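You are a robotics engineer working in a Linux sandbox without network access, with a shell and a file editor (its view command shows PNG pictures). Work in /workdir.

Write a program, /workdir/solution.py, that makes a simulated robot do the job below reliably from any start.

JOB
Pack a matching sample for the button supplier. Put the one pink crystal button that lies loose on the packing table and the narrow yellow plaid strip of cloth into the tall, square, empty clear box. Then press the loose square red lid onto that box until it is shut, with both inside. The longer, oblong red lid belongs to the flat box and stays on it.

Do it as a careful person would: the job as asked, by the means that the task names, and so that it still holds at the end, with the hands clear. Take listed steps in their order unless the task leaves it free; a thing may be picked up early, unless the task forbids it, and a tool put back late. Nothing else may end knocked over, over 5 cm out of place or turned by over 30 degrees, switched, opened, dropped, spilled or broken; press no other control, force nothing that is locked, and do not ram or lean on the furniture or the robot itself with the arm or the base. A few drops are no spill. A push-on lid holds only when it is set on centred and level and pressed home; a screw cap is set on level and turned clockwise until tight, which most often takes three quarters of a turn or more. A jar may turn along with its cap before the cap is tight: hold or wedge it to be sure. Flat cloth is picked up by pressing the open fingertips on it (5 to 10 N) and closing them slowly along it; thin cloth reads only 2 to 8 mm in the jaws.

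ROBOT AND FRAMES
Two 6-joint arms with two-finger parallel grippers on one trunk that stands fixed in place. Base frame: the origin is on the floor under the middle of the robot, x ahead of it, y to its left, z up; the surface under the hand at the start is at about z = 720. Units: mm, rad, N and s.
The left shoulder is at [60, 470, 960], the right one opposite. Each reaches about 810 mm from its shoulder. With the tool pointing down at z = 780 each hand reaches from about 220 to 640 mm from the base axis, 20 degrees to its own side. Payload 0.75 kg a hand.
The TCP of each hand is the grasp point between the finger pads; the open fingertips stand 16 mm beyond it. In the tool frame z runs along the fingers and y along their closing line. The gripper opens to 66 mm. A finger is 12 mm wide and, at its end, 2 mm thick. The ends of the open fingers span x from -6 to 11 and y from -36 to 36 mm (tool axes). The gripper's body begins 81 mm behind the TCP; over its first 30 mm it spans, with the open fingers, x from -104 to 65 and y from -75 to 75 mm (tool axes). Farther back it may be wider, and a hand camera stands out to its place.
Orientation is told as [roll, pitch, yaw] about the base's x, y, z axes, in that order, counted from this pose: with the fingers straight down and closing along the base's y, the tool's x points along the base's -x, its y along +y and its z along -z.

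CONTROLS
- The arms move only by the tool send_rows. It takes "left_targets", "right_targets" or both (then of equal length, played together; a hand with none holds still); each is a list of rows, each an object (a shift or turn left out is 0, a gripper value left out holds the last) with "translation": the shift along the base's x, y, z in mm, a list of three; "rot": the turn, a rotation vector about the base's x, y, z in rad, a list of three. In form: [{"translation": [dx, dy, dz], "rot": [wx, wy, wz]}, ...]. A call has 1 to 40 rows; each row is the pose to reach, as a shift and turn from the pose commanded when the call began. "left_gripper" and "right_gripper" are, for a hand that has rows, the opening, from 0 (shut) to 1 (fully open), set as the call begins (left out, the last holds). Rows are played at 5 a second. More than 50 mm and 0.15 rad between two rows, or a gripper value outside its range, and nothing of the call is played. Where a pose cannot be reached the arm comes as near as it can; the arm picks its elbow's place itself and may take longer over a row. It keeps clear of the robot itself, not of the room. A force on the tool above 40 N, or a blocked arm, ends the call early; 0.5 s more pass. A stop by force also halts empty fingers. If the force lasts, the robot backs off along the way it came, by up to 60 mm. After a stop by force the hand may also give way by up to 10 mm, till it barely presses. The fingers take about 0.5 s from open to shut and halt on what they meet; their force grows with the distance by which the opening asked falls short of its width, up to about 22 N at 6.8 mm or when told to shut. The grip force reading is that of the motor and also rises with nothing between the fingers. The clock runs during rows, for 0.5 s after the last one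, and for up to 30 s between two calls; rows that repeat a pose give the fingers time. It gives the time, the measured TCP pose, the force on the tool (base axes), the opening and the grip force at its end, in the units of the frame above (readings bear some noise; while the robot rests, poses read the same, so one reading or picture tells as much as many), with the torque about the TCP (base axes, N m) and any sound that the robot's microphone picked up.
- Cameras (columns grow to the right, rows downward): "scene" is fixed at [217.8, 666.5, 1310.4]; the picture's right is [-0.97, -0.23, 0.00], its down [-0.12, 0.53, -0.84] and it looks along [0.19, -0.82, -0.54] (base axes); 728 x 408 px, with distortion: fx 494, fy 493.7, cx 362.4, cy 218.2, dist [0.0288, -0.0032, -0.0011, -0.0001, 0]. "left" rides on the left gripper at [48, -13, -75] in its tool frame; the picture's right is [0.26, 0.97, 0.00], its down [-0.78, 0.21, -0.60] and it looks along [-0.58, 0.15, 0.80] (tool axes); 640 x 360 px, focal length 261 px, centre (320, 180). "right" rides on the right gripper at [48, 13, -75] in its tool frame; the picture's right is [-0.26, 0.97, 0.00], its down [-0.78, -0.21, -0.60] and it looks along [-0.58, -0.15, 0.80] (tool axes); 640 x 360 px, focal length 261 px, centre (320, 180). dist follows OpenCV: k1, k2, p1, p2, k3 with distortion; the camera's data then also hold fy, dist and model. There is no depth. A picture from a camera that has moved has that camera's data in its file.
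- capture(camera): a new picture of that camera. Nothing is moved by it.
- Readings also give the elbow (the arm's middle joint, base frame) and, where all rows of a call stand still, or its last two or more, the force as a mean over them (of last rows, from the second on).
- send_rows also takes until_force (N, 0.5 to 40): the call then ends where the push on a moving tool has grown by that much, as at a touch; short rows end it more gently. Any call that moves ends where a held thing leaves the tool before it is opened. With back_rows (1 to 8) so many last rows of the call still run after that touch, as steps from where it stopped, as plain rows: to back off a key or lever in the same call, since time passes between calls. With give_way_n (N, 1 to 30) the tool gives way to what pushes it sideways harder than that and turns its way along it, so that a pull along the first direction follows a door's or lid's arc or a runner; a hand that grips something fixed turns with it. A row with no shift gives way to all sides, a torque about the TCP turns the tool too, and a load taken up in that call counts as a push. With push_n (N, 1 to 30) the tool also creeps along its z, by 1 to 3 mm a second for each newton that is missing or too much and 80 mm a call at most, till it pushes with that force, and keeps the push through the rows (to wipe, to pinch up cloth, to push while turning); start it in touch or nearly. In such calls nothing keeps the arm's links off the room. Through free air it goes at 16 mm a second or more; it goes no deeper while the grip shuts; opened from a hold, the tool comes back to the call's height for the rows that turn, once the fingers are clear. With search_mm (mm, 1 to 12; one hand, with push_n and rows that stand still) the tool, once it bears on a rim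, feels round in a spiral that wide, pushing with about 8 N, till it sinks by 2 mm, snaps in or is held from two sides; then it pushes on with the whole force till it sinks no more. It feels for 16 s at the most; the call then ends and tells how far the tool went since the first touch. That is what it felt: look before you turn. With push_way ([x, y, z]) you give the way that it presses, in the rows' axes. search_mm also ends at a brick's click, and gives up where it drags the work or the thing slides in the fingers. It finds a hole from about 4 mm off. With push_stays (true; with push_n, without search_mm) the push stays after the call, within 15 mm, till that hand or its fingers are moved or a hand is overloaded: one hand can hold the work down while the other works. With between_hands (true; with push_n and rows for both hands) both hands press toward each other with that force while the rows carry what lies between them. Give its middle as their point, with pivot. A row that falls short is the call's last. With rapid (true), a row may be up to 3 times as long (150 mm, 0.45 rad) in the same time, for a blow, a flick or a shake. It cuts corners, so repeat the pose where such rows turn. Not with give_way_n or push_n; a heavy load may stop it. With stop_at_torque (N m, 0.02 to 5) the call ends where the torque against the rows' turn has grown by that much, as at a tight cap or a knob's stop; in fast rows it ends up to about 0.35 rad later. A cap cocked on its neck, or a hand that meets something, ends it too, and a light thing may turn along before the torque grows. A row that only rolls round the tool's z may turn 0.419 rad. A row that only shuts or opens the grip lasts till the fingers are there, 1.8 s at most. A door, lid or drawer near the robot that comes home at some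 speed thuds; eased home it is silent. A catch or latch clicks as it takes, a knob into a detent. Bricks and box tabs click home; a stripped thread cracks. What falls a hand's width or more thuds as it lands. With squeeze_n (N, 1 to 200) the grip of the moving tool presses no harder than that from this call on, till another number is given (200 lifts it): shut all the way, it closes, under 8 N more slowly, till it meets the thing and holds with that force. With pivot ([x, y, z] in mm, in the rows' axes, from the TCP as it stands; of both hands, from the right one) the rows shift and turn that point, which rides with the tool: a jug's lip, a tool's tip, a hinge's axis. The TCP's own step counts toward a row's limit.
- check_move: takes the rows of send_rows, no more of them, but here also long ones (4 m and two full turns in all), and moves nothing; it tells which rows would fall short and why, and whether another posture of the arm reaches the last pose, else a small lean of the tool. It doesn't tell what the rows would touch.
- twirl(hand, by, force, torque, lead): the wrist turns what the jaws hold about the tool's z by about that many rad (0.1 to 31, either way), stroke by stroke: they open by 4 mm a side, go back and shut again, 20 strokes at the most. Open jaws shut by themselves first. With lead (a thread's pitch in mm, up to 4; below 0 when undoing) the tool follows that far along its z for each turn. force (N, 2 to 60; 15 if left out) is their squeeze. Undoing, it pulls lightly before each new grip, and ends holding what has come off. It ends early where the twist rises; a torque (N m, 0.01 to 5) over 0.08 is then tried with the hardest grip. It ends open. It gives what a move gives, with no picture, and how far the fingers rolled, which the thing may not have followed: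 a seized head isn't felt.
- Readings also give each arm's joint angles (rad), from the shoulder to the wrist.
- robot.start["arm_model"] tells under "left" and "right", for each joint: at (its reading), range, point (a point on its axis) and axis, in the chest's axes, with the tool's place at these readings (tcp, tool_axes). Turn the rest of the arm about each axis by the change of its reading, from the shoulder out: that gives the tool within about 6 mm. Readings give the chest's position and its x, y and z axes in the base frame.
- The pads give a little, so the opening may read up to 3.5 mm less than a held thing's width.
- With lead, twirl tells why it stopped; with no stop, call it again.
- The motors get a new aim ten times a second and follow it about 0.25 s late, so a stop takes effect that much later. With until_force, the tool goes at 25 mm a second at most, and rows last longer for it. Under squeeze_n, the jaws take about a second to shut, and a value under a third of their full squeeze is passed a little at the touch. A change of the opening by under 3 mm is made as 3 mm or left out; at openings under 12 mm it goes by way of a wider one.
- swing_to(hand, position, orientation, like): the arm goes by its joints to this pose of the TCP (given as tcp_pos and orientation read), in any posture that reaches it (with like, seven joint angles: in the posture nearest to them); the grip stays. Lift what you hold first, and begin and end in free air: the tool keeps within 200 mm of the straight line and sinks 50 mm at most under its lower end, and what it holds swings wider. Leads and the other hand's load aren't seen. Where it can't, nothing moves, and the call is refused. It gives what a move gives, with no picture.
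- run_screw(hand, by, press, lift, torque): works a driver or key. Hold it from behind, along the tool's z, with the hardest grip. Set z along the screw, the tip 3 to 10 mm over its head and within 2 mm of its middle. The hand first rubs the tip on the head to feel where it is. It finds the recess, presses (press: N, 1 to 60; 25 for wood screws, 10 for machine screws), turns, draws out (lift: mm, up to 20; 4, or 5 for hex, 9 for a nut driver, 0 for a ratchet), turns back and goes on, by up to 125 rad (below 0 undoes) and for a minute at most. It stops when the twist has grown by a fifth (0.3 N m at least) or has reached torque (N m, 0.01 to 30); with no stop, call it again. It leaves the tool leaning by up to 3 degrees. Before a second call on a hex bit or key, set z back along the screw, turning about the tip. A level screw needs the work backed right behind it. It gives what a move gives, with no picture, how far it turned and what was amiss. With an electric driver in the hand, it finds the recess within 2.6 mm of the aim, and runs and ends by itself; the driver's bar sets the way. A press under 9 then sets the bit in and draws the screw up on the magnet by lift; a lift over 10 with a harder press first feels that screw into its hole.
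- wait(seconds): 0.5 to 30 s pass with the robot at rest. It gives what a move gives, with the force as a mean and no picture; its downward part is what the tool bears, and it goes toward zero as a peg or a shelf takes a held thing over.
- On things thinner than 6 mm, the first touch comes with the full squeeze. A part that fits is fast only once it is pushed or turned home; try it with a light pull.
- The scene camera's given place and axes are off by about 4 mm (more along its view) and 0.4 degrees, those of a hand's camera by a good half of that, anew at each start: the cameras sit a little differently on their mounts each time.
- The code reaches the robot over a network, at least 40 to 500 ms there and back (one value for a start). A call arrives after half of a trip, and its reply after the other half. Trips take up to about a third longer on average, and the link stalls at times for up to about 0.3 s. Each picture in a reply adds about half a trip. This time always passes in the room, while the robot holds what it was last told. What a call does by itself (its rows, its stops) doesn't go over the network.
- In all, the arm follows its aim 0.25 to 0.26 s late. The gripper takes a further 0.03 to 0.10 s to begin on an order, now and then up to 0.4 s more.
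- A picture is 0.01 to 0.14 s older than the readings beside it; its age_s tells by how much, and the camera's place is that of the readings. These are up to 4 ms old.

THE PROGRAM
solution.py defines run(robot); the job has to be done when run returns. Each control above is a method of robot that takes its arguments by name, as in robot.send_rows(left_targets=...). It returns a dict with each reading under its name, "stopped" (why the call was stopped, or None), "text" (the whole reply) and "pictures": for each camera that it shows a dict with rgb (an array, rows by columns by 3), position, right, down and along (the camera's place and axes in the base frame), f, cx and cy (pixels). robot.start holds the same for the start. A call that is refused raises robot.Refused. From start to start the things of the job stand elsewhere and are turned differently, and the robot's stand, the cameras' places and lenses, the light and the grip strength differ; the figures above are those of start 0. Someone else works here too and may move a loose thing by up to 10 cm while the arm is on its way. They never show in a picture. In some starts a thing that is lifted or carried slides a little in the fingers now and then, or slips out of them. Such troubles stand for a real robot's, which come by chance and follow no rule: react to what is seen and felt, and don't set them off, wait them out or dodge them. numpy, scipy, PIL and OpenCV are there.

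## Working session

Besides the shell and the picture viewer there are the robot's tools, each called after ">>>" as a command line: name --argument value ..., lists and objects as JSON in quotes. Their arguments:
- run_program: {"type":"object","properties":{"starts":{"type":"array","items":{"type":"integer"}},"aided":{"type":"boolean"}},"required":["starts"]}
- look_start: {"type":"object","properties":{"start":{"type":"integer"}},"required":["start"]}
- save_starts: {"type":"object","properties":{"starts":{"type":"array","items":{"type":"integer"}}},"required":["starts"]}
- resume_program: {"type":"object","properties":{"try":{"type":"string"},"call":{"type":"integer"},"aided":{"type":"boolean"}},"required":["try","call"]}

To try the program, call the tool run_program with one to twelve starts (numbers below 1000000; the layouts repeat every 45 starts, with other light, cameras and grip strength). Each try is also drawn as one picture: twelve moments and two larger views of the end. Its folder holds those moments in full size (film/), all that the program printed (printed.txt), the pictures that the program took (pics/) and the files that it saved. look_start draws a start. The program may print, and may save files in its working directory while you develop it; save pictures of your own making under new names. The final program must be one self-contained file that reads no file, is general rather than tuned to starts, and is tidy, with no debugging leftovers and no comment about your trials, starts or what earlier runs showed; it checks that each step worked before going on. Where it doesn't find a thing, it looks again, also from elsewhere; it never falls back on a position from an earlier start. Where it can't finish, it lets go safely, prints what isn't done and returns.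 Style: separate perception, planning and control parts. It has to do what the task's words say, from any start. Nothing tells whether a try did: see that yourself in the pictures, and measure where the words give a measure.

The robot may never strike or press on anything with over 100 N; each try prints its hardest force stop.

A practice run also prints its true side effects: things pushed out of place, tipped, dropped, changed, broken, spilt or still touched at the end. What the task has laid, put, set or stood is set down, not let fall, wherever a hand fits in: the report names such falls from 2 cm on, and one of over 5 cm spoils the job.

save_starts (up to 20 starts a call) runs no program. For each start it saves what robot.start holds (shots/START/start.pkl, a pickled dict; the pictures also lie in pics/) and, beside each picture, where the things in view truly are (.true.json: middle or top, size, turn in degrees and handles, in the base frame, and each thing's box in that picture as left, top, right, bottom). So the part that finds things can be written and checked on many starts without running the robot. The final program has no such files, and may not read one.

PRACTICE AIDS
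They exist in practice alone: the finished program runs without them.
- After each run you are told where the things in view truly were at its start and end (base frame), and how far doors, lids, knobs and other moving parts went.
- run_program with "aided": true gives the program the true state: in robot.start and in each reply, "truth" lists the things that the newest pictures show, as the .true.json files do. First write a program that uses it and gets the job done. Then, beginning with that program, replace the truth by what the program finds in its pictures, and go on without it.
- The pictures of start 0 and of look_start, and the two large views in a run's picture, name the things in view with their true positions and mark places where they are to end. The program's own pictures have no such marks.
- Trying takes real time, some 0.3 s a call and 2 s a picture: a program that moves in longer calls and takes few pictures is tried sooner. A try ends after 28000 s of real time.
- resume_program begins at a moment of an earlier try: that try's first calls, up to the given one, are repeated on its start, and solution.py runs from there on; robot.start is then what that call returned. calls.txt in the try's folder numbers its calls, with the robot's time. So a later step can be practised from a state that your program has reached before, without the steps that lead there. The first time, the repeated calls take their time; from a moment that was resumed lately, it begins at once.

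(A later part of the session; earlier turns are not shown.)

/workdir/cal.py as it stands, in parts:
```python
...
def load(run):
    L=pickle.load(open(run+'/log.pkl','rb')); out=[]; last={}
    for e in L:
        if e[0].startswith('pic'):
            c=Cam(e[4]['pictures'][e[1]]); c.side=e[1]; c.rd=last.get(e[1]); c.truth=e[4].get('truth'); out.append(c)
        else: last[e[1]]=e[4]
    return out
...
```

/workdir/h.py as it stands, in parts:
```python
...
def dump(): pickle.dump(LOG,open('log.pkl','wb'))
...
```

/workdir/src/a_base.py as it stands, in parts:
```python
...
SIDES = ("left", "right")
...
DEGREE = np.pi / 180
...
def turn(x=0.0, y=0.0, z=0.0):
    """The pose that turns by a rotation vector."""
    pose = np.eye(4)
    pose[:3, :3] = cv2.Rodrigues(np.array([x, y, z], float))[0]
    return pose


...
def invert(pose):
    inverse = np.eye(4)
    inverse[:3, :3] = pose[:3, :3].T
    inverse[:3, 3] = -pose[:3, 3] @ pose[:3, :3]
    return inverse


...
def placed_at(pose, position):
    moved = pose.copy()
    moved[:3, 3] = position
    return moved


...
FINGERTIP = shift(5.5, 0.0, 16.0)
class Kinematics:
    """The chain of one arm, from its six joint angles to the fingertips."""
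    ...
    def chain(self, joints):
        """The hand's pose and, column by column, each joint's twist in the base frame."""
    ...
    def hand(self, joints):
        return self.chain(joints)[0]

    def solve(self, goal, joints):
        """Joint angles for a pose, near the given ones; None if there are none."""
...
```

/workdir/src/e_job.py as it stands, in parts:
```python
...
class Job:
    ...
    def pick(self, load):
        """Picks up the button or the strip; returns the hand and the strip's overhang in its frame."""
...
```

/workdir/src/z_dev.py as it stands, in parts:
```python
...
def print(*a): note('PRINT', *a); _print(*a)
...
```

>>> resume_program --try "023_start16" --call 140 --aided true

```text
start 16: the program ran to its end; ended at 226 s after 15 calls; force stops 0; side effects: none; picture: runs/024_start16/film.png
truly, at the start (base frame, mm): crystal button middle [351.0, 173.0, 723.0], turned -168.0 degrees; tall lidded box middle [346.0, 56.0, 766.0], turned -146.0 degrees; plaid strip middle [426.0, 247.0, 721.0], its own corners [[383.0, 273.0, 721.0], [416.0, 204.0, 724.0], [451.0, 218.0, 721.0], [445.0, 254.0, 721.0]], 100% lying open; lid middle [397.0, -130.0, 791.0], turned -90.0 degrees; lid middle [440.0, -120.0, 779.0], turned 0.0 degrees; flat button box middle [440.0, -120.0, 750.0], turned 0.0 degrees; square tub middle [590.0, -280.0, 754.0], turned -90.0 degrees; lilac crystal button middle [552.0, 237.0, 723.0], turned -6.0 degrees; lilac crystal button middle [564.0, 212.0, 723.0], turned 26.0 degrees; lilac crystal button middle [566.0, 230.0, 723.0], turned 5.0 degrees; lilac crystal button middle [567.0, 247.0, 723.0], turned -76.0 degrees; lilac crystal button middle [578.0, 218.0, 723.0], turned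 86.0 degrees; small zip bag middle [584.0, 237.0, 724.0], its own corners [[532.0, 246.0, 725.0], [556.0, 192.0, 725.0], [637.0, 228.0, 722.0], [612.0, 282.0, 721.0]], 100% lying open; lilac crystal button middle [586.0, 237.0, 723.0], turned -86.0 degrees; lilac crystal button middle [581.0, 251.0, 723.0], turned -36.0 degrees; lilac crystal button middle [595.0, 225.0, 723.0], turned -28.0 degrees
truly, at the end (base frame, mm): tall lidded box middle [326.0, 18.0, 766.0], turned -143.0 degrees; plaid strip middle [314.0, 18.0, 729.0], its own corners [[286.0, 34.0, 725.0], [281.0, 23.0, 727.0], [309.0, -3.0, 725.0], [339.0, 14.0, 733.0]], 100% lying open; lid middle [410.0, 0.0, 784.0], turned 12.0 degrees; lid middle [440.0, -121.0, 779.0], turned 1.0 degrees; flat button box middle [440.0, -121.0, 750.0], turned 1.0 degrees; lilac crystal button middle [475.0, 434.0, 728.0], turned 84.0 degrees; lilac crystal button middle [498.0, 426.0, 732.0], turned -13.0 degrees; lilac crystal button middle [489.0, 437.0, 729.0], turned -66.0 degrees; lilac crystal button middle [552.0, 237.0, 723.0], turned -6.0 degrees; lilac crystal button middle [488.0, 450.0, 730.0], turned 84.0 degrees; narrow zip bag of seven lilac buttons middle [504.0, 438.0, 735.0], its own corners [[457.0, 461.0, 730.0], [460.0, 409.0, 729.0], [553.0, 414.0, 738.0], [549.0, 467.0, 739.0]], 100% lying open; lilac crystal button middle [501.0, 445.0, 732.0], turned -43.0 degrees; lilac crystal button middle [507.0, 432.0, 727.0], turned -59.0 degrees; narrow zip bag of lilac buttons and one blue middle [508.0, 438.0, 727.0], its own corners [[556.0, 414.0, 729.0], [553.0, 467.0, 729.0], [460.0, 462.0, 726.0], [463.0, 409.0, 725.0]], 100% lying open; lilac crystal button middle [567.0, 247.0, 723.0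], turned -76.0 degrees; lilac crystal button middle [564.0, 212.0, 723.0], turned 26.0 degrees
[397.1, -79.0, 887.9] 10.9 [([400.0, -127.0, 868.0], -83.0, 7)] None
[390.4, -76.0, 887.6] 10.9 [([401.0, -123.0, 867.0], -75.0, 7)] None
[382.8, -74.3, 887.3] 10.9 [([400.0, -119.0, 867.0], -68.0, 7)] None
[375.9, -71.1, 887.4] 10.9 [([400.0, -112.0, 868.0], -60.0, 7)] None
[368.7, -68.3, 887.8] 10.9 [([398.0, -106.0, 868.0], -53.0, 7)] None
[362.1, -64.7, 888.0] 10.9 [([397.0, -97.0, 869.0], -46.0, 7)] None
[354.8, -62.6, 887.2] 10.9 [([395.0, -90.0, 868.0], -38.0, 7)] None
[347.4, -58.8, 887.7] 10.9 [([391.0, -80.0, 869.0], -31.0, 7)] None
[340.1, -55.3, 887.7] 10.9 [([388.0, -70.0, 869.0], -23.0, 8)] None
[332.9, -53.4, 887.6] 10.9 [([383.0, -61.0, 870.0], -16.0, 8)] None
[326.0, -50.2, 887.8] 10.9 [([378.0, -51.0, 870.0], -9.0, 8)] None
[319.2, -47.9, 888.4] 10.9 [([372.0, -41.0, 871.0], -2.0, 9)] None
[311.7, -44.4, 887.8] 10.9 [([364.0, -30.0, 864.0], 7.0, 8)] None
[305.4, -41.7, 887.3] 10.1 [([356.0, -20.0, 862.0], 14.0, 8)] None
[298.7, -38.0, 887.7] 0.0 [([410.0, 0.0, 784.0], 12.0, 51)] stopped in row 1 (right hand): the held thing left the tool; the commanded pose is now the measured one
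```

```bash
cd /workdir
cat > sag.py <<'EOF'
import pickle,glob
exec(open('src/a_base.py').read())
np.set_printoptions(suppress=True,precision=2,linewidth=200)
D=[]
for d in sorted(glob.glob('runs/02[23]*')):
    L=pickle.load(open(d+'/log.pkl','rb')); st=L[0][2]; ch={k:Kinematics(st,k) for k in SIDES}
    jq=lambda r,k:np.array(r[k+'_joint angles'])[Kinematics.JOINTS]
    cmd={k:ch[k].hand(jq(st,k)) for k in SIDES}; cq={k:jq(st,k) for k in SIDES}; prev=dict(cq)
    ok={k:True for k in SIDES}
    for i,(kind,kw,r) in enumerate(L):
        if kind!='send': continue
        k='left' if 'left_targets' in kw else 'right'; row=kw[k+'_targets'][-1]
        if r['stopped']: ok[k]=False
        if not ok[k]: continue
        # rows are relative to the TCP
        tcp=cmd[k]@invert(FINGERTIP); tcp=placed_at(turn(*row['rot'])@tcp,tcp[:3,3]+row['translation']); cmd[k]=tcp@FINGERTIP
        q=jq(r,k); c=ch[k].solve(cmd[k],q); pose,tw=ch[k].chain(q); p=np.array(r[k+'_tcp_pos'])
        W=np.r_[r[k+'_force'],np.array(r[k+'_moment'])*1000+np.cross(p,r[k+'_force'])]; tau=tw.T@W/1000
        if c is not None: D.append((d[5:],i,k,q,c-q,tau,q-prev[k],pose,tw,ch[k],r[k+'_opening'],np.array(r[k+'_force'])))
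        prev[k]=q
pickle.dump([x[:9]+x[10:] for x in D],open('sag.pkl','wb'))
for d in sorted({x[0] for x in D})[:12]:
    for k in SIDES:
        S=[x for x in D if x[0]==d and x[2]==k]; E=np.array([x[4] for x in S])/DEGREE; T=np.array([x[5] for x in S])
        print(d,k[0],len(S),'slope deg/Nm',np.array([np.polyfit(T[:,j],E[:,j],1)[0] for j in range(6)]),'icpt',np.array([np.polyfit(T[:,j],E[:,j],1)[1] for j in range(6)]),'res',np.array([np.std(E[:,j]-np.polyval(np.polyfit(T[:,j],E[:,j],1),T[:,j])) for j in range(6)]))
EOF
python3 sag.py | head -12; grep -n "translation" src/d_act.py
```

```text
022_start0 l 80 slope deg/Nm [-0.06 -0.3  -0.11 -0.32  0.04  1.79] icpt [ 0.05  0.48 -1.21 -0.15  0.33  0.08] res [0.36 0.97 0.84 0.83 0.78 0.73]
022_start0 r 38 slope deg/Nm [-0.23 -0.19 -0.14  0.83  0.15  1.42] icpt [ 0.26 -0.03 -0.04 -0.57 -0.67  0.28] res [0.29 1.1  1.05 0.49 1.25 0.37]
022_start1 l 83 slope deg/Nm [-0.34 -0.23 -0.08  0.07 -0.03 -3.77] icpt [ 0.02  0.02 -0.41  0.11 -0.28 -0.14] res [0.44 0.9  0.83 0.84 1.15 0.8 ]
022_start1 r 27 slope deg/Nm [ 0.15 -0.13 -0.15 -0.08  0.08  4.94] icpt [ 0.65 -0.21  0.53 -0.98 -1.68  0.81] res [0.22 1.18 0.49 0.79 0.91 0.71]
022_start11 l 71 slope deg/Nm [-0.07 -0.22 -0.1   0.19  0.03  1.53] icpt [ 0.19  0.75 -1.15 -0.25  0.33  0.05] res [0.32 1.11 1.21 0.77 0.98 0.61]
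022_start11 r 63 slope deg/Nm [ 0.   -0.2  -0.13  0.02  0.07 -9.98] icpt [ 0.24  0.12 -0.82 -0.9  -0.2   0.56] res [0.28 0.94 0.59 0.94 0.62 0.84]
022_start37 l 78 slope deg/Nm [-0.15 -0.28 -0.09  0.1   0.01 -0.43] icpt [ 0.11  0.3  -0.83 -0.22  0.36  0.16] res [0.31 1.   0.85 0.77 0.7  0.66]
022_start37 r 38 slope deg/Nm [ 0.1  -0.31 -0.21  1.5   0.24  2.63] icpt [ 0.43  0.07 -0.26 -0.79 -0.86  0.66] res [0.38 1.06 1.26 0.59 1.53 0.68]
023_start16 l 125 slope deg/Nm [-0.3  -0.27 -0.1  -0.22  0.04  0.35] icpt [ 0.14  0.48 -0.71 -0.32 -0.21  0.41] res [0.38 0.84 0.85 1.23 0.73 1.19]
023_start16 r 25 slope deg/Nm [-0.23 -0.25 -0.18  0.92  0.26 -3.93] icpt [ 0.33  0.16 -0.12 -0.49 -0.56  0.18] res [0.38 1.11 1.15 0.45 1.31 0.47]
023_start29 l 84 slope deg/Nm [-0.3  -0.31 -0.1   0.32  0.01  3.59] icpt [ 0.2   0.3  -0.65 -0.44 -0.1   0.53] res [0.32 0.82 0.69 0.73 0.91 0.64]
023_start29 r 39 slope deg/Nm [-0.16 -0.18 -0.17  0.66  0.19  0.86] icpt [ 0.44  0.1  -0.16 -0.73 -0.91  0.51] res [0.4  1.16 1.08 0.45 1.39 0.49]
85:            rows = [{"translation": step[:3].tolist(), "rot": step[3:].tolist()} for step in steps]
```

```bash
cd /workdir && ls && cat src/a_base.py
```

```text
ba.pkl
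ba.py
base.py
build.sh
cal.py
crop.py
dbg.py
e1.py
e10.py
e11.py
e12.py
e2.py
e3.py
e4.py
e5.py
e6.py
e7.py
e8.py
e9.py
ev.sh
fr.py
fr2.py
geo.py
h.py
jm.py
jm2.py
kin.py
mk.sh
mont.py
pic.py
pics
rp.py
runs
sag.pkl
sag.py
shots
solution.py
src
start0
t1.py
t2.py
t3.py
t4.py
t5.py
t5b.py
t6.py
tbl.py
v
z.py
"""Pack the loose pink button and the plaid strip into the tall clear box and press its lid shut.

Perception fits the outlines of known shapes in the pictures and feeds them to one filter, which
estimates where the things are and how far the joint readings and the cameras are off.  Planning
chooses hand poses and sliding paths from these estimates.  Control moves the soft arms to true
poses.  The job strings the steps together and checks each of them.

Lengths are in mm and angles in rad.  A pose is a 4 x 4 matrix; a hand's pose is that of the point
between its fingertips, with the tool's axes.
"""
from collections import namedtuple
from itertools import product

import cv2
import numpy as np
from scipy.spatial.transform import Rotation

SIDES = ("left", "right")
TABLE = 720.0
WORK_AREA = ((150.0, 730.0), (-330.0, 470.0))
BOX_HEIGHT = 93.0
BOX_WALL = 55.0
LID_RIM = 55.0
LID_RECESS = 5.0
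LID_SEAT = 92.5
DEGREE = np.pi / 180


class Trouble(Exception):
    """A step cannot be finished."""


# ======================================================================================
# Geometry
# ======================================================================================

def shift(x=0.0, y=0.0, z=0.0):
    pose = np.eye(4)
    pose[:3, 3] = x, y, z
    return pose


def turn(x=0.0, y=0.0, z=0.0):
    """The pose that turns by a rotation vector."""
    pose = np.eye(4)
    pose[:3, :3] = cv2.Rodrigues(np.array([x, y, z], float))[0]
    return pose


def from_twist(twist):
    return shift(*twist[:3]) @ turn(*twist[3:])


def to_twist(pose):
    return np.r_[pose[:3, 3], Rotation.from_matrix(pose[:3, :3]).as_rotvec()]


def invert(pose):
    inverse = np.eye(4)
    inverse[:3, :3] = pose[:3, :3].T
    inverse[:3, 3] = -pose[:3, 3] @ pose[:3, :3]
    return inverse


def transform(pose, points):
    return np.asarray(points, float) @ pose[:3, :3].T + pose[:3, 3]


def adjoint(pose):
    """Carries a twist from the pose's own frame to its parent frame."""
    rotation = pose[:3, :3]
    return np.block([[rotation, np.cross(pose[:3, 3], rotation.T).T], [np.zeros((3, 3)), rotation]])


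def from_axes(axes, position):
    """The pose with these three axes, made exactly square."""
    left, _, right = np.linalg.svd(np.array(axes, float).T)
    pose = shift(*position)
    pose[:3, :3] = left @ right
    return pose


def upright(x, y, z, yaw=0.0):
    return shift(x, y, z) @ turn(z=yaw)


def placed_at(pose, position):
    moved = pose.copy()
    moved[:3, 3] = position
    return moved


def yaw_of(pose):
    return np.arctan2(pose[1, 0], pose[0, 0])


def tilt_of(pose):
    return np.arccos(np.clip(pose[2, 2], -1, 1))


def step_between(start, end):
    """Shift and rotation vector from one pose to another, in base axes."""
    return np.r_[end[:3, 3] - start[:3, 3], to_twist(end @ invert(start))[3:]]


def blend(start, end, share):
    step = step_between(start, end) * share
    return placed_at(turn(*step[3:]) @ start, start[:3, 3] + step[:3])


def flat_distance(a, b):
    return float(np.hypot(*(a[:2, 3] - b[:2, 3])))


def wrap(angle, period=2 * np.pi):
    return (angle + period / 2) % period - period / 2


DOWN = turn(y=np.pi)
FINGERTIP = shift(5.5, 0.0, 16.0)


class Kinematics:
    """The chain of one arm, from its six joint angles to the fingertips."""

    JOINTS = [0, 1, 3, 4, 5, 6]
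    WRIST = np.array([-5.5, 0.0, -216.0])

    def __init__(self, start, side):
        model, chest = start["arm_model"][side], np.array(start["chest position"])
        self.zero = np.array(model["at"])[self.JOINTS]
        self.limits = np.array(model["range"])[self.JOINTS].T
        self.points = np.array(model["point"])[self.JOINTS] + chest
        self.axes = np.array(model["axis"])[self.JOINTS]
        self.axes /= np.linalg.norm(self.axes, axis=1, keepdims=True)
        self.home = from_axes(model["tool_axes"], model["tcp"] + chest) @ FINGERTIP
        self.shoulder = self.points[1]

    def chain(self, joints):
        """The hand's pose and, column by column, each joint's twist in the base frame."""
        pose, points, axes = np.eye(4), [], []
        for angle, point, axis in zip(joints - self.zero, self.points, self.axes):
            points.append(transform(pose, point))
            axes.append(pose[:3, :3] @ axis)
            link = turn(*(axis * angle))
            link[:3, 3] = point - link[:3, :3] @ point
            pose = pose @ link
        return pose @ self.home, np.c_[np.cross(points, axes), axes].T

    def hand(self, joints):
        return self.chain(joints)[0]

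    def solve(self, goal, joints):
        """Joint angles for a pose, near the given ones; None if there are none."""
        weights = np.repeat([1.0, 200.0], 3)
        for _ in range(40):
            pose, twists = self.chain(joints)
            error = step_between(pose, goal) * weights
            if np.abs(error).max() < 0.02:
                return joints
            slope = adjoint(shift(*-pose[:3, 3])) @ twists * weights[:, None]
            step = np.linalg.solve(slope.T @ slope + 25 * np.eye(6), slope.T @ error)
            joints = joints + step * min(1.0, 0.4 / np.abs(step).max())
        return None

    def posture(self, goal):
        """Joint angles for a pose with the elbow up and the forearm unrolled, or None."""
        bearing = self.bearing(transform(goal, self.WRIST))
        ahead = self.bearing(transform(self.home, self.WRIST))
        waist = self.zero[0] + (bearing - ahead) * np.sign(self.axes[0, 2])
        joints = np.array([waist, 0.3, 1.5, 0.0, 1.2, 0.0])
        pose, twists = self.chain(joints)
        across = (invert(pose) @ goal)[:2, :2]
        roll = np.arctan2(across[1, 0] - across[0, 1], across[0, 0] + across[1, 1])
        joints[5] = roll * np.sign(twists[3:, 5] @ pose[:3, 2])
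        joints = self.solve(goal, joints)
        if joints is None:
            return None
        joints[5] = wrap(joints[5])
        inside = (joints > self.limits[0] + 0.15) & (joints < self.limits[1] - 0.15)
        return joints if inside.all() and abs(joints[3]) < 1.3 and joints[4] > 0.25 else None

    def stretch(self, pose):
        """How far the wrist is from the shoulder."""
        return float(np.linalg.norm(transform(pose, self.WRIST) - self.shoulder))

    def bearing(self, point):
        return np.arctan2(point[1] - self.shoulder[1], point[0] - self.shoulder[0])

    def range_to(self, point):
        return float(np.hypot(*(point[:2] - self.shoulder[:2])))
```

```bash
cd /workdir && cat src/b_see.py
```

```text
# ======================================================================================
# Perception
# ======================================================================================

def rounded_ring(half_x, half_y, radius, z):
    angles = (np.arange(4)[:, None] + np.linspace(0, 1, 7)) * np.pi / 2
    corners = np.array([[1, 1], [-1, 1], [-1, -1], [1, -1]]) * [half_x - radius, half_y - radius]
    x, y = corners[:, :1] + radius * np.cos(angles), corners[:, 1:] + radius * np.sin(angles)
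    return np.c_[x.ravel(), y.ravel(), np.full(x.size, z)]


def lid_hull(half_x, half_y, radius):
    profile = ((0.7, -8.6), (0.0, 5.6), (0.4, 7.0), (1.4, 8.1), (3.0, 8.6))
    return np.vstack([rounded_ring(half_x - inset, half_y - inset, radius - inset, z) for inset, z in profile])


Shape = namedtuple("Shape", "hull feature contrast symmetry heights freedom")
SHAPES = {
    "lid": Shape(lid_hull(62.3, 62.3, 28.6), "red", 0.15, np.pi / 2, TABLE + np.array([9, 40, 70, 96]), (14, 8)),
    "oblong lid": Shape(lid_hull(84.8, 48.8, 29.4), "red", 0.15, np.pi, [TABLE + 59.5], (1, 0.3)),
    "box": Shape(np.vstack([rounded_ring(59, 59, 26.5, 91.8), rounded_ring(59, 59, 26.5, 89.8),
                            rounded_ring(49.1, 49.1, 21.5, 1.5)]), "shade", 0.04, np.pi / 2, [TABLE], (0.3, 0.1)),
}
Fit = namedtuple("Fit", "view information gradient support coverage surprise searched")


def table_white(rgb):
    """The colour in which a camera shows the white table."""
    pixels = rgb.reshape(-1, 3)[::7].astype(np.float32)
    order = np.argsort(pixels.sum(axis=1))
    return np.median(pixels[order[int(0.8 * len(order)):int(0.95 * len(order))]], axis=0)


class Picture:
    """One picture: its lens, its colour features and the joint readings that belong to it."""

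    def __init__(self, camera, data, joints, white):
        self.camera, self.joints = camera, joints
        self.focal = np.array([data["f"], data.get("fy", data["f"])])
        self.centre = np.array([data["cx"], data["cy"]]) - 0.5
        self.distortion = np.zeros(5) if data.get("dist") is None else np.array(data["dist"], float)
        colour = cv2.GaussianBlur(data["rgb"].astype(np.float32), (0, 0), 0.7) / white
        red, green, blue = cv2.split(colour)
        brightest = colour.max(axis=2)
        self.features = {
            "red": red - green,
            "shade": 1 - colour.mean(axis=2),
            "pink": np.minimum(red - green, 2.5 * (blue - green)) / (brightest + 0.1),
            "yellow": (np.minimum(red, green) - blue - np.abs(red - 1.15 * green) / 2) / (brightest + 0.1),
        }
        self.is_red = (red - np.maximum(green, blue)) > 0.35 * brightest + 0.03
        self.is_dark = (brightest < 0.36) & ~self.is_red
        self.is_plain = (brightest - colour.min(axis=2) < 0.17 * brightest) & (brightest > 0.42)
        self.blind = {"red": self.is_dark.astype(np.float32),
                      "shade": (self.is_dark | self.is_red).astype(np.float32)}

    def project(self, points):
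        """Pixels of points that are given in the camera's frame."""
        plane = points[..., :2] / np.maximum(points[..., 2:], 1.0)
        if self.distortion.any():
            k1, k2, p1, p2, k3 = self.distortion
            x, y = plane[..., 0], plane[..., 1]
            r2 = np.minimum(x * x + y * y, 2.0)
            gain = 1 + r2 * (k1 + r2 * (k2 + r2 * k3)) + 2 * (p1 * y + p2 * x)
            plane = np.stack([x * gain + p2 * r2, y * gain + p1 * r2], axis=-1)
        return plane * self.focal + self.centre

    def cast(self, camera, pixels, height):
        """Where the rays through these pixels meet a level plane."""
        plane = (np.reshape(pixels, (-1, 1, 2)) - self.centre) / self.focal
        plane = cv2.undistortPoints(plane, np.eye(3), self.distortion)[:, 0]
        rays = np.c_[plane, np.ones(len(plane))] @ camera[:3, :3].T
        return camera[:3, 3] + rays * (height - camera[2, 3]) / np.minimum(rays[:, 2:], -1e-3)

    def top_view(self, camera, image, middle, height, half, outside=0.0):
        """An image resampled onto a level square, one cell to the mm, with rows along x."""
        steps = np.arange(-half, half + 1.0)
        x, y = np.meshgrid(middle[0] + steps, middle[1] + steps, indexing="ij")
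        points = np.stack([x, y, np.full_like(x, height)], axis=-1)
        return sample(image, self.project(transform(invert(camera), points)), outside)


def sample(image, pixels, outside=0.0):
    return cv2.remap(image.astype(np.float32, copy=False), pixels.astype(np.float32), None,
                     cv2.INTER_LINEAR, borderMode=cv2.BORDER_CONSTANT, borderValue=outside)


def silhouette(picture, shape, view, count):
    """Points along a convex shape's outline: on the shape, in the picture, and outward normals."""
    seen = transform(view, shape.hull)
    pixels = picture.project(seen)
    first = cv2.convexHull(pixels.astype(np.float32), returnPoints=False)[:, 0]
    second = np.roll(first, -1)
    sides = pixels[second] - pixels[first]
    lengths = np.hypot(*sides.T) + 1e-9
    ends = np.cumsum(lengths)
    along = np.arange(count) * ends[-1] / count
    k = np.searchsorted(ends, along, "right")
    share = 1 - (ends[k] - along) / lengths[k]
    depth = np.maximum(seen[:, 2], 1.0)
    share = share * depth[first[k]] / (share * depth[first[k]] + (1 - share) * depth[second[k]])
    points = shape.hull[first[k]] + share[:, None] * (shape.hull[second[k]] - shape.hull[first[k]])
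    normals = sides[k, ::-1] * [1, -1] / lengths[k, None]
    return points, picture.project(transform(view, points)), normals


def outline_score(picture, shape, pixels, normals, gap):
    """How well each row of pixels runs along the edge of the shape's colour; 1 is best."""
    inner, outer = pixels - gap * normals, pixels + gap * normals
    feature, blind = picture.features[shape.feature], picture.blind[shape.feature]
    inside = sample(feature, inner)
    score = np.clip((inside - sample(feature, outer)) / shape.contrast, -1, 1)
    if shape.feature == "red":
        score = np.where(inside > shape.contrast, np.maximum(score, 0.25), -1)
    return np.where(sample(blind, inner, 1) + sample(blind, outer, 1) > 0.3, 0.1, score).mean(axis=1)


def find_edges(picture, shape, pixels, normals, reach):
    """For each outline point: was an edge found, is it hidden, and how far out does it lie."""
    steps = np.arange(-reach - 1.5, reach + 1.6, 0.5)
    lines = pixels[:, None] + steps[:, None] * normals[:, None]
    beside = 1.5 * normals[:, None, ::-1] * [1, -1]
    values = sum(sample(picture.features[shape.feature], lines + k * beside) for k in (-1, 0, 1)) / 3
    blind = cv2.dilate(sample(picture.blind[shape.feature], lines, 1), np.ones((1, 11))) > 0.3
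    drop = np.where(blind[:, 2:-2], 0, values[:, :-4] - values[:, 4:])
    steps, before, peak, after = steps[3:-3], drop[:, :-2], drop[:, 1:-1], drop[:, 2:]
    is_peak = (peak > 0.4 * shape.contrast) & (peak >= np.maximum(before, after)) & (np.minimum(before, after) > 0)
    best = np.argmax(is_peak * np.sqrt(np.abs(peak)) * np.exp(-0.5 * (steps / reach) ** 2), axis=1)
    found, before, peak, after = (table[np.arange(len(best)), best] for table in (is_peak, before, peak, after))
    hidden = blind[:, blind.shape[1] // 2]
    if shape.feature == "red":
        hidden = hidden | (values.min(axis=1) > shape.contrast) & (values[:, -1] > 0.5 * values[:, 0])
    offset = steps[best] + 0.25 * (before - after) / np.minimum(before - 2 * peak + after, -1e-6)
    return found & ~hidden, hidden, offset


def pixel_slopes(picture, view, points):
    """How the pixels of a shape's points move with a twist of the shape."""
    seen = transform(view, points)
    depth = np.maximum(seen[:, 2], 1.0)[:, None, None]
    by_shift = np.concatenate([np.broadcast_to(np.eye(2), (len(seen), 2, 2)), -seen[:, :2, None] / depth], axis=2)
    by_shift = by_shift * picture.focal[:, None] / depth @ view[:3, :3]
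    return np.concatenate([by_shift, np.cross(points[:, None], by_shift)], axis=2)


def coarse_offset(picture, shape, view, spread):
    """The shift in the picture, within the uncertainty, that lays the outline on its edges."""
    points, pixels, normals = silhouette(picture, shape, view, 80)
    slopes = pixel_slopes(picture, view, points)
    common = slopes.mean(axis=0)
    scatter = common @ spread @ common.T + np.eye(2)
    warp = np.sqrt(np.einsum("nij,jk,nik->n", slopes - common, spread, slopes - common).mean())
    gap = float(np.clip(warp, 2, 6))
    radius = min(3.5 * np.sqrt(np.linalg.eigvalsh(scatter)[-1]), 90)
    offsets = np.reshape(np.meshgrid(*2 * [np.linspace(-radius, radius, 2 * int(radius / gap * 1.5) + 1)]), (2, -1)).T
    unlikely = np.einsum("ni,ij,nj->n", offsets, np.linalg.inv(scatter), offsets)
    scores = outline_score(picture, shape, pixels + offsets[:, None], normals, gap) - 0.005 * unlikely
    return offsets[np.argmax(scores)], gap, radius


def fit_outline(picture, shape, view, spread):
    """Lays a shape on its edges, given its expected pose in the camera and that pose's covariance."""
    if view[2, 3] < 40 or np.abs(view[:2, 3]).max() > 2 * view[2, 3]:
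        return None
    tolerance = max(0.9, 0.8 * picture.focal[0] / np.linalg.norm(view[:3, 3]))
    offset, gap, radius = coarse_offset(picture, shape, view, spread)
    error = np.zeros(6)
    for reach in np.ceil(np.array([2 * gap, 2 * gap, 1.5 * gap, gap, 2, 2]) * max(1, tolerance / 1.5)):
        current = view @ from_twist(error)
        points, pixels, normals = silhouette(picture, shape, current, 160)
        found, hidden, distance = find_edges(picture, shape, pixels + offset, normals, reach)
        if found.sum() < 15:
            return None
        slopes = np.einsum("ni,nij->nj", normals, pixel_slopes(picture, current, points))[found]
        misses = distance[found]
        distance = misses + normals[found] @ offset
        for _ in range(4):
            weights = 0.12 / (0.5 * tolerance) ** 2 / (1 + (misses / max(reach / 4, 0.5 * tolerance)) ** 2)
            information, gradient = slopes.T * weights @ slopes, slopes.T * weights @ distance
            step = np.linalg.solve(np.eye(6) + spread @ information, spread @ gradient - error)
            misses = distance - slopes @ step
        error, offset = error + step, np.zeros(2)
    good = np.sum(np.abs(misses) < tolerance)
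    return Fit(current, information, gradient, good / np.sum(~hidden), good / len(hidden),
               error @ np.linalg.solve(spread, error), radius > 20 * tolerance)


def sweep(picture, camera, shape, height):
    """The upright poses on the table whose outlines match the picture best, with their scores."""
    cell, to_camera, results = 72.0, invert(camera), []
    offsets = np.array([(x, y, 0.0) for x, y in product(np.arange(-34, 35, 4), repeat=2)]) @ camera[:3, :3]
    for x, y in product(*(np.arange(low + cell / 2, high + cell / 2, cell) for low, high in WORK_AREA)):
        middle = transform(to_camera, [x, y, height + shape.hull[:, 2].mean()])
        if middle[2] < 100 or np.any(np.abs(picture.project(middle) - picture.centre) > picture.centre + 30):
            continue
        gap, best = max(2.0, 3.0 * picture.focal[0] / middle[2]), (-1.0, None)
        for yaw in np.arange(0, shape.symmetry - 1e-6, 7.5 * DEGREE):
            view = to_camera @ upright(x, y, height, yaw)
            points, _, normals = silhouette(picture, shape, view, 48)
            pixels = picture.project(transform(view, points) + offsets[:, None])
            scores = outline_score(picture, shape, pixels, normals, gap)
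            if scores.max() > best[0]:
                best = scores.max(), camera @ shift(*offsets[np.argmax(scores)]) @ view
        if best[0] > 0.4:
            results.append(best)
    return sorted(results, key=lambda result: -result[0])


class World:
    """A Kalman filter over the joint offsets, the cameras' mounts and the poses of the things."""

    CAMERAS = ("left", "right", "scene")
    BLOCKS = ("left joints", "right joints", "jitter") + CAMERAS + tuple(SHAPES)

    def __init__(self, start, chains, joints):
        self.chains, self.state, self.holder = chains, {"jitter": np.eye(4)}, {}
        self.covariance = np.zeros((6 * len(self.BLOCKS),) * 2)
        self.last_joints = dict(joints)
        for side in SIDES:
            self.state[side + " joints"] = np.zeros(6)
            self._reset(side + " joints", np.array([1.2, 1.5, 1.5, 2.5, 2.5, 2.5]) * DEGREE)
        for camera in self.CAMERAS:
            data = start["pictures"][camera]
            pose = from_axes([data["right"], data["down"], data["along"]], data["position"])
            if camera in SIDES:
                pose = invert(chains[camera].hand(joints[camera])) @ pose
            self.state[camera] = pose
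            self._reset(camera, np.repeat([1.7, 0.25 * DEGREE] if camera in SIDES else [5, 0.4 * DEGREE], 3))

    def _span(self, block):
        first = 6 * self.BLOCKS.index(block)
        return slice(first, first + 6)

    def _reset(self, block, deviations):
        span = self._span(block)
        self.covariance[span, :] = self.covariance[:, span] = 0
        self.covariance[span, span] = np.diag(np.square(deviations))

    def _locate(self, name, joints, state):
        """The pose of a camera or thing, and its twist in the base frame for each filter entry."""
        pose, slopes = state[name], np.zeros((6, len(self.covariance)))
        side = name if name in SIDES else self.holder.get(name)
        if side:
            hand, slopes[:, self._span(side + " joints")] = self.chains[side].chain(
                joints[side] + state[side + " joints"])
            pose = hand @ pose
        slopes[:, self._span(name)] = adjoint(pose)
        if name in self.CAMERAS:
            pose = pose @ state["jitter"]
            slopes[:, self._span("jitter")] = adjoint(pose)
        return pose, slopes

    def _view(self, picture, name, state):
        camera, camera_slopes = self._locate(picture.camera, picture.joints, state)
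        thing, thing_slopes = self._locate(name, picture.joints, state)
        return invert(camera) @ thing, adjoint(invert(thing)) @ (thing_slopes - camera_slopes)

    def _corrected(self, change):
        return {block: value + change[self._span(block)] if value.ndim == 1
                else value @ from_twist(change[self._span(block)]) for block, value in self.state.items()}

    def offsets(self, side):
        return self.state[side + " joints"]

    def knows(self, name):
        return name in self.state

    def pose(self, name):
        """A thing's pose: in the base frame, or in the frame of the hand that holds it."""
        return self.state[name]

    def camera(self, picture):
        return self._locate(picture.camera, picture.joints, self.state)[0]

    def put(self, name, pose, across, height, tilt, yaw, holder=None):
        """Starts a thing's estimate afresh, with these standard deviations."""
        self.state[name], self.holder[name] = pose, holder
        self._reset(name, [across, across, height, tilt * DEGREE, tilt * DEGREE, yaw * DEGREE])

    def forget(self, name):
        self.state.pop(name, None)
        self.holder.pop(name, None)

    def begin(self, picture):
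        """Allows for the sag that changes with the posture and for each picture's own error."""
        for side in SIDES:
            travel = np.abs(picture.joints[side] - self.last_joints[side]).max()
            span = self._span(side + " joints")
            self.covariance[span, span] += np.eye(6) * travel * (0.06 * DEGREE) ** 2
        self.last_joints = picture.joints
        self.state["jitter"] = np.eye(4)
        self._reset("jitter", np.repeat([0.5, 0.1 * DEGREE], 3))

    def match(self, picture, name):
        view, slopes = self._view(picture, name, self.state)
        return fit_outline(picture, SHAPES[name], view, slopes @ self.covariance @ slopes.T)

    def absorb(self, picture, name, fit):
        change = np.zeros(len(self.covariance))
        for _ in range(3):
            view, slopes = self._view(picture, name, self._corrected(change))
            miss = to_twist(invert(fit.view) @ view) - slopes @ change
            link = self.covariance @ slopes.T
            gain = link @ np.linalg.inv(np.eye(6) + fit.information @ slopes @ link)
            change = gain @ (fit.gradient - fit.information @ miss)
        self.state = self._corrected(change)
        self.covariance -= gain @ fit.information @ link.T
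        self.covariance = (self.covariance + self.covariance.T) / 2

    def track(self, picture, name):
        """Refines a thing's pose from a picture; False if it does not show where expected."""
        fit = self.match(picture, name) if self.knows(name) else None
        if fit is None or fit.surprise > 30:
            return False
        if fit.support < (0.7 if fit.searched else 0.6) or fit.coverage < (0.45 if fit.searched else 0.25):
            return False
        self.absorb(picture, name, fit)
        return True

    def candidates(self, picture, name):
        """Rough poses, best first, at which a thing may stand in a picture."""
        camera, shape = self.camera(picture), SHAPES[name]
        found = [result for height in shape.heights for result in sweep(picture, camera, shape, height)]
        found = [pose for _, pose in sorted(found, key=lambda result: -result[0])[:12]]
        return [pose for pose in found if name != "box" or looks_empty(picture, camera, pose)][:5]

    def assume(self, name, pose):
        """Starts a thing's estimate from a rough pose, keeping to the side that was called its front."""
        if self.knows(name) and not self.holder[name]:
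            step = SHAPES[name].symmetry
            pose = pose @ turn(z=step * round((yaw_of(self.pose(name)) - yaw_of(pose)) / step))
        self.put(name, pose, 15, *SHAPES[name].freedom, 6)

    def find(self, picture, name):
        """Searches a whole picture for a thing and starts its estimate anew; False if it is not there."""
        saved = dict(self.state), dict(self.holder), self.covariance
        best = 0.45, None
        for pose in self.candidates(picture, name):
            self.covariance = saved[2].copy()
            self.assume(name, pose)
            fit = self.match(picture, name)
            if fit is not None and fit.support > 0.68 and fit.surprise < 30 and fit.coverage > best[0]:
                best = fit.coverage, pose, fit
        self.state, self.holder, self.covariance = saved
        if best[1] is None:
            return False
        self.assume(name, best[1])
        self.absorb(picture, name, self.match(picture, name))
        return True


def looks_empty(picture, camera, box):
    """Tells the box from the clear tubs that are full of buttons."""
    steps = np.linspace(-42, 42, 22)
    floor = np.array([[(x, y, z) for x, y in product(steps, steps)] for z in (5.0, 50.0)])
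    pixels = picture.project(transform(invert(camera) @ box, floor))
    packed = (picture.features["yellow"] > 0.1) | (picture.features["pink"] > 0.1)
    counted = sample(~(picture.is_dark | picture.is_red | packed), pixels) > 0.9
    shade = picture.features["shade"]
    smooth = picture.is_plain & (np.abs(shade - cv2.blur(shade, (7, 7))) < 0.04)
    return counted.any() and sample(smooth, pixels)[counted].mean() > 0.6


def coloured_patches(picture, camera, mask, height):
    """The middle and area of each patch of a mask that lies in the work area, on a level plane."""
    for contour in cv2.findContours(mask.astype(np.uint8), cv2.RETR_EXTERNAL, cv2.CHAIN_APPROX_NONE)[0]:
        if len(contour) < 6:
            continue
        outline = picture.cast(camera, cv2.convexHull(contour).astype(float), height)
        moments = cv2.moments(outline[:, :2].astype(np.float32))
        if moments["m00"] > 1:
            middle = np.array([moments["m10"] / moments["m00"], moments["m01"] / moments["m00"], height])
            if all(low < value < high for value, (low, high) in zip(middle, WORK_AREA)):
                yield middle, moments["m00"]


def find_button(picture, camera, height=TABLE + 2.6):
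    """The middle of the pink button that lies by itself, or None."""
    pink, best = picture.features["pink"] > 0.13, (0.75, None)
    ignored = picture.is_dark | picture.is_red | (picture.features["yellow"] > 0.1)
    radius = np.hypot(*np.mgrid[-40:41, -40:41])
    for middle, area in coloured_patches(picture, camera, pink, height):
        if 55 < area < 300:
            plain, counted = (picture.top_view(camera, mask, middle, height, 40) for mask in (picture.is_plain, ~ignored))
            around = (radius > 11) & (radius < 40) & (counted > 0.9)
            score = plain[around].mean() - 0.1 * abs(np.log(area / 150)) if around.sum() > 1200 else 0
            if score > best[0]:
                best = score, middle
    return best[1]


Strip = namedtuple("Strip", "middle points depth")


def find_strip(picture, camera, height=TABLE + 1):
    """The yellow plaid strip: its middle, its points, and a map of their distance from its edge."""
    yellow = picture.features["yellow"] > 0.2
    joined = cv2.morphologyEx(yellow.astype(np.uint8), cv2.MORPH_CLOSE, np.ones((5, 5)))
    disc, half, best = cv2.getStructuringElement(cv2.MORPH_ELLIPSE, (13, 13)), 85, (200, None)
    for middle, area in coloured_patches(picture, camera, joined, height):
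        if not 120 < area < 7000:
            continue
        cloth, plain = (picture.top_view(camera, mask, middle, height, half, 0) > 0.5 for mask in (yellow, picture.is_plain))
        cloth = cv2.morphologyEx(cloth.astype(np.uint8), cv2.MORPH_CLOSE, disc) & ~plain
        labels = cv2.connectedComponents(cv2.dilate(cloth, disc))[1] * cloth
        if not labels.any():
            continue
        cloth = (labels == np.bincount(labels[labels > 0]).argmax()).astype(np.uint8)
        around = cv2.dilate(cloth, disc, iterations=3) > cv2.dilate(cloth, disc)
        if best[0] < cloth.sum() < 3000 and plain[around].mean() > 0.4:
            cells = np.argwhere(cloth)[::5]
            points = np.c_[cells - half, np.zeros(len(cells))] + middle
            best = cloth.sum(), Strip(middle, points, cv2.distanceTransform(cloth, cv2.DIST_L2, 5))
    return best[1]
```

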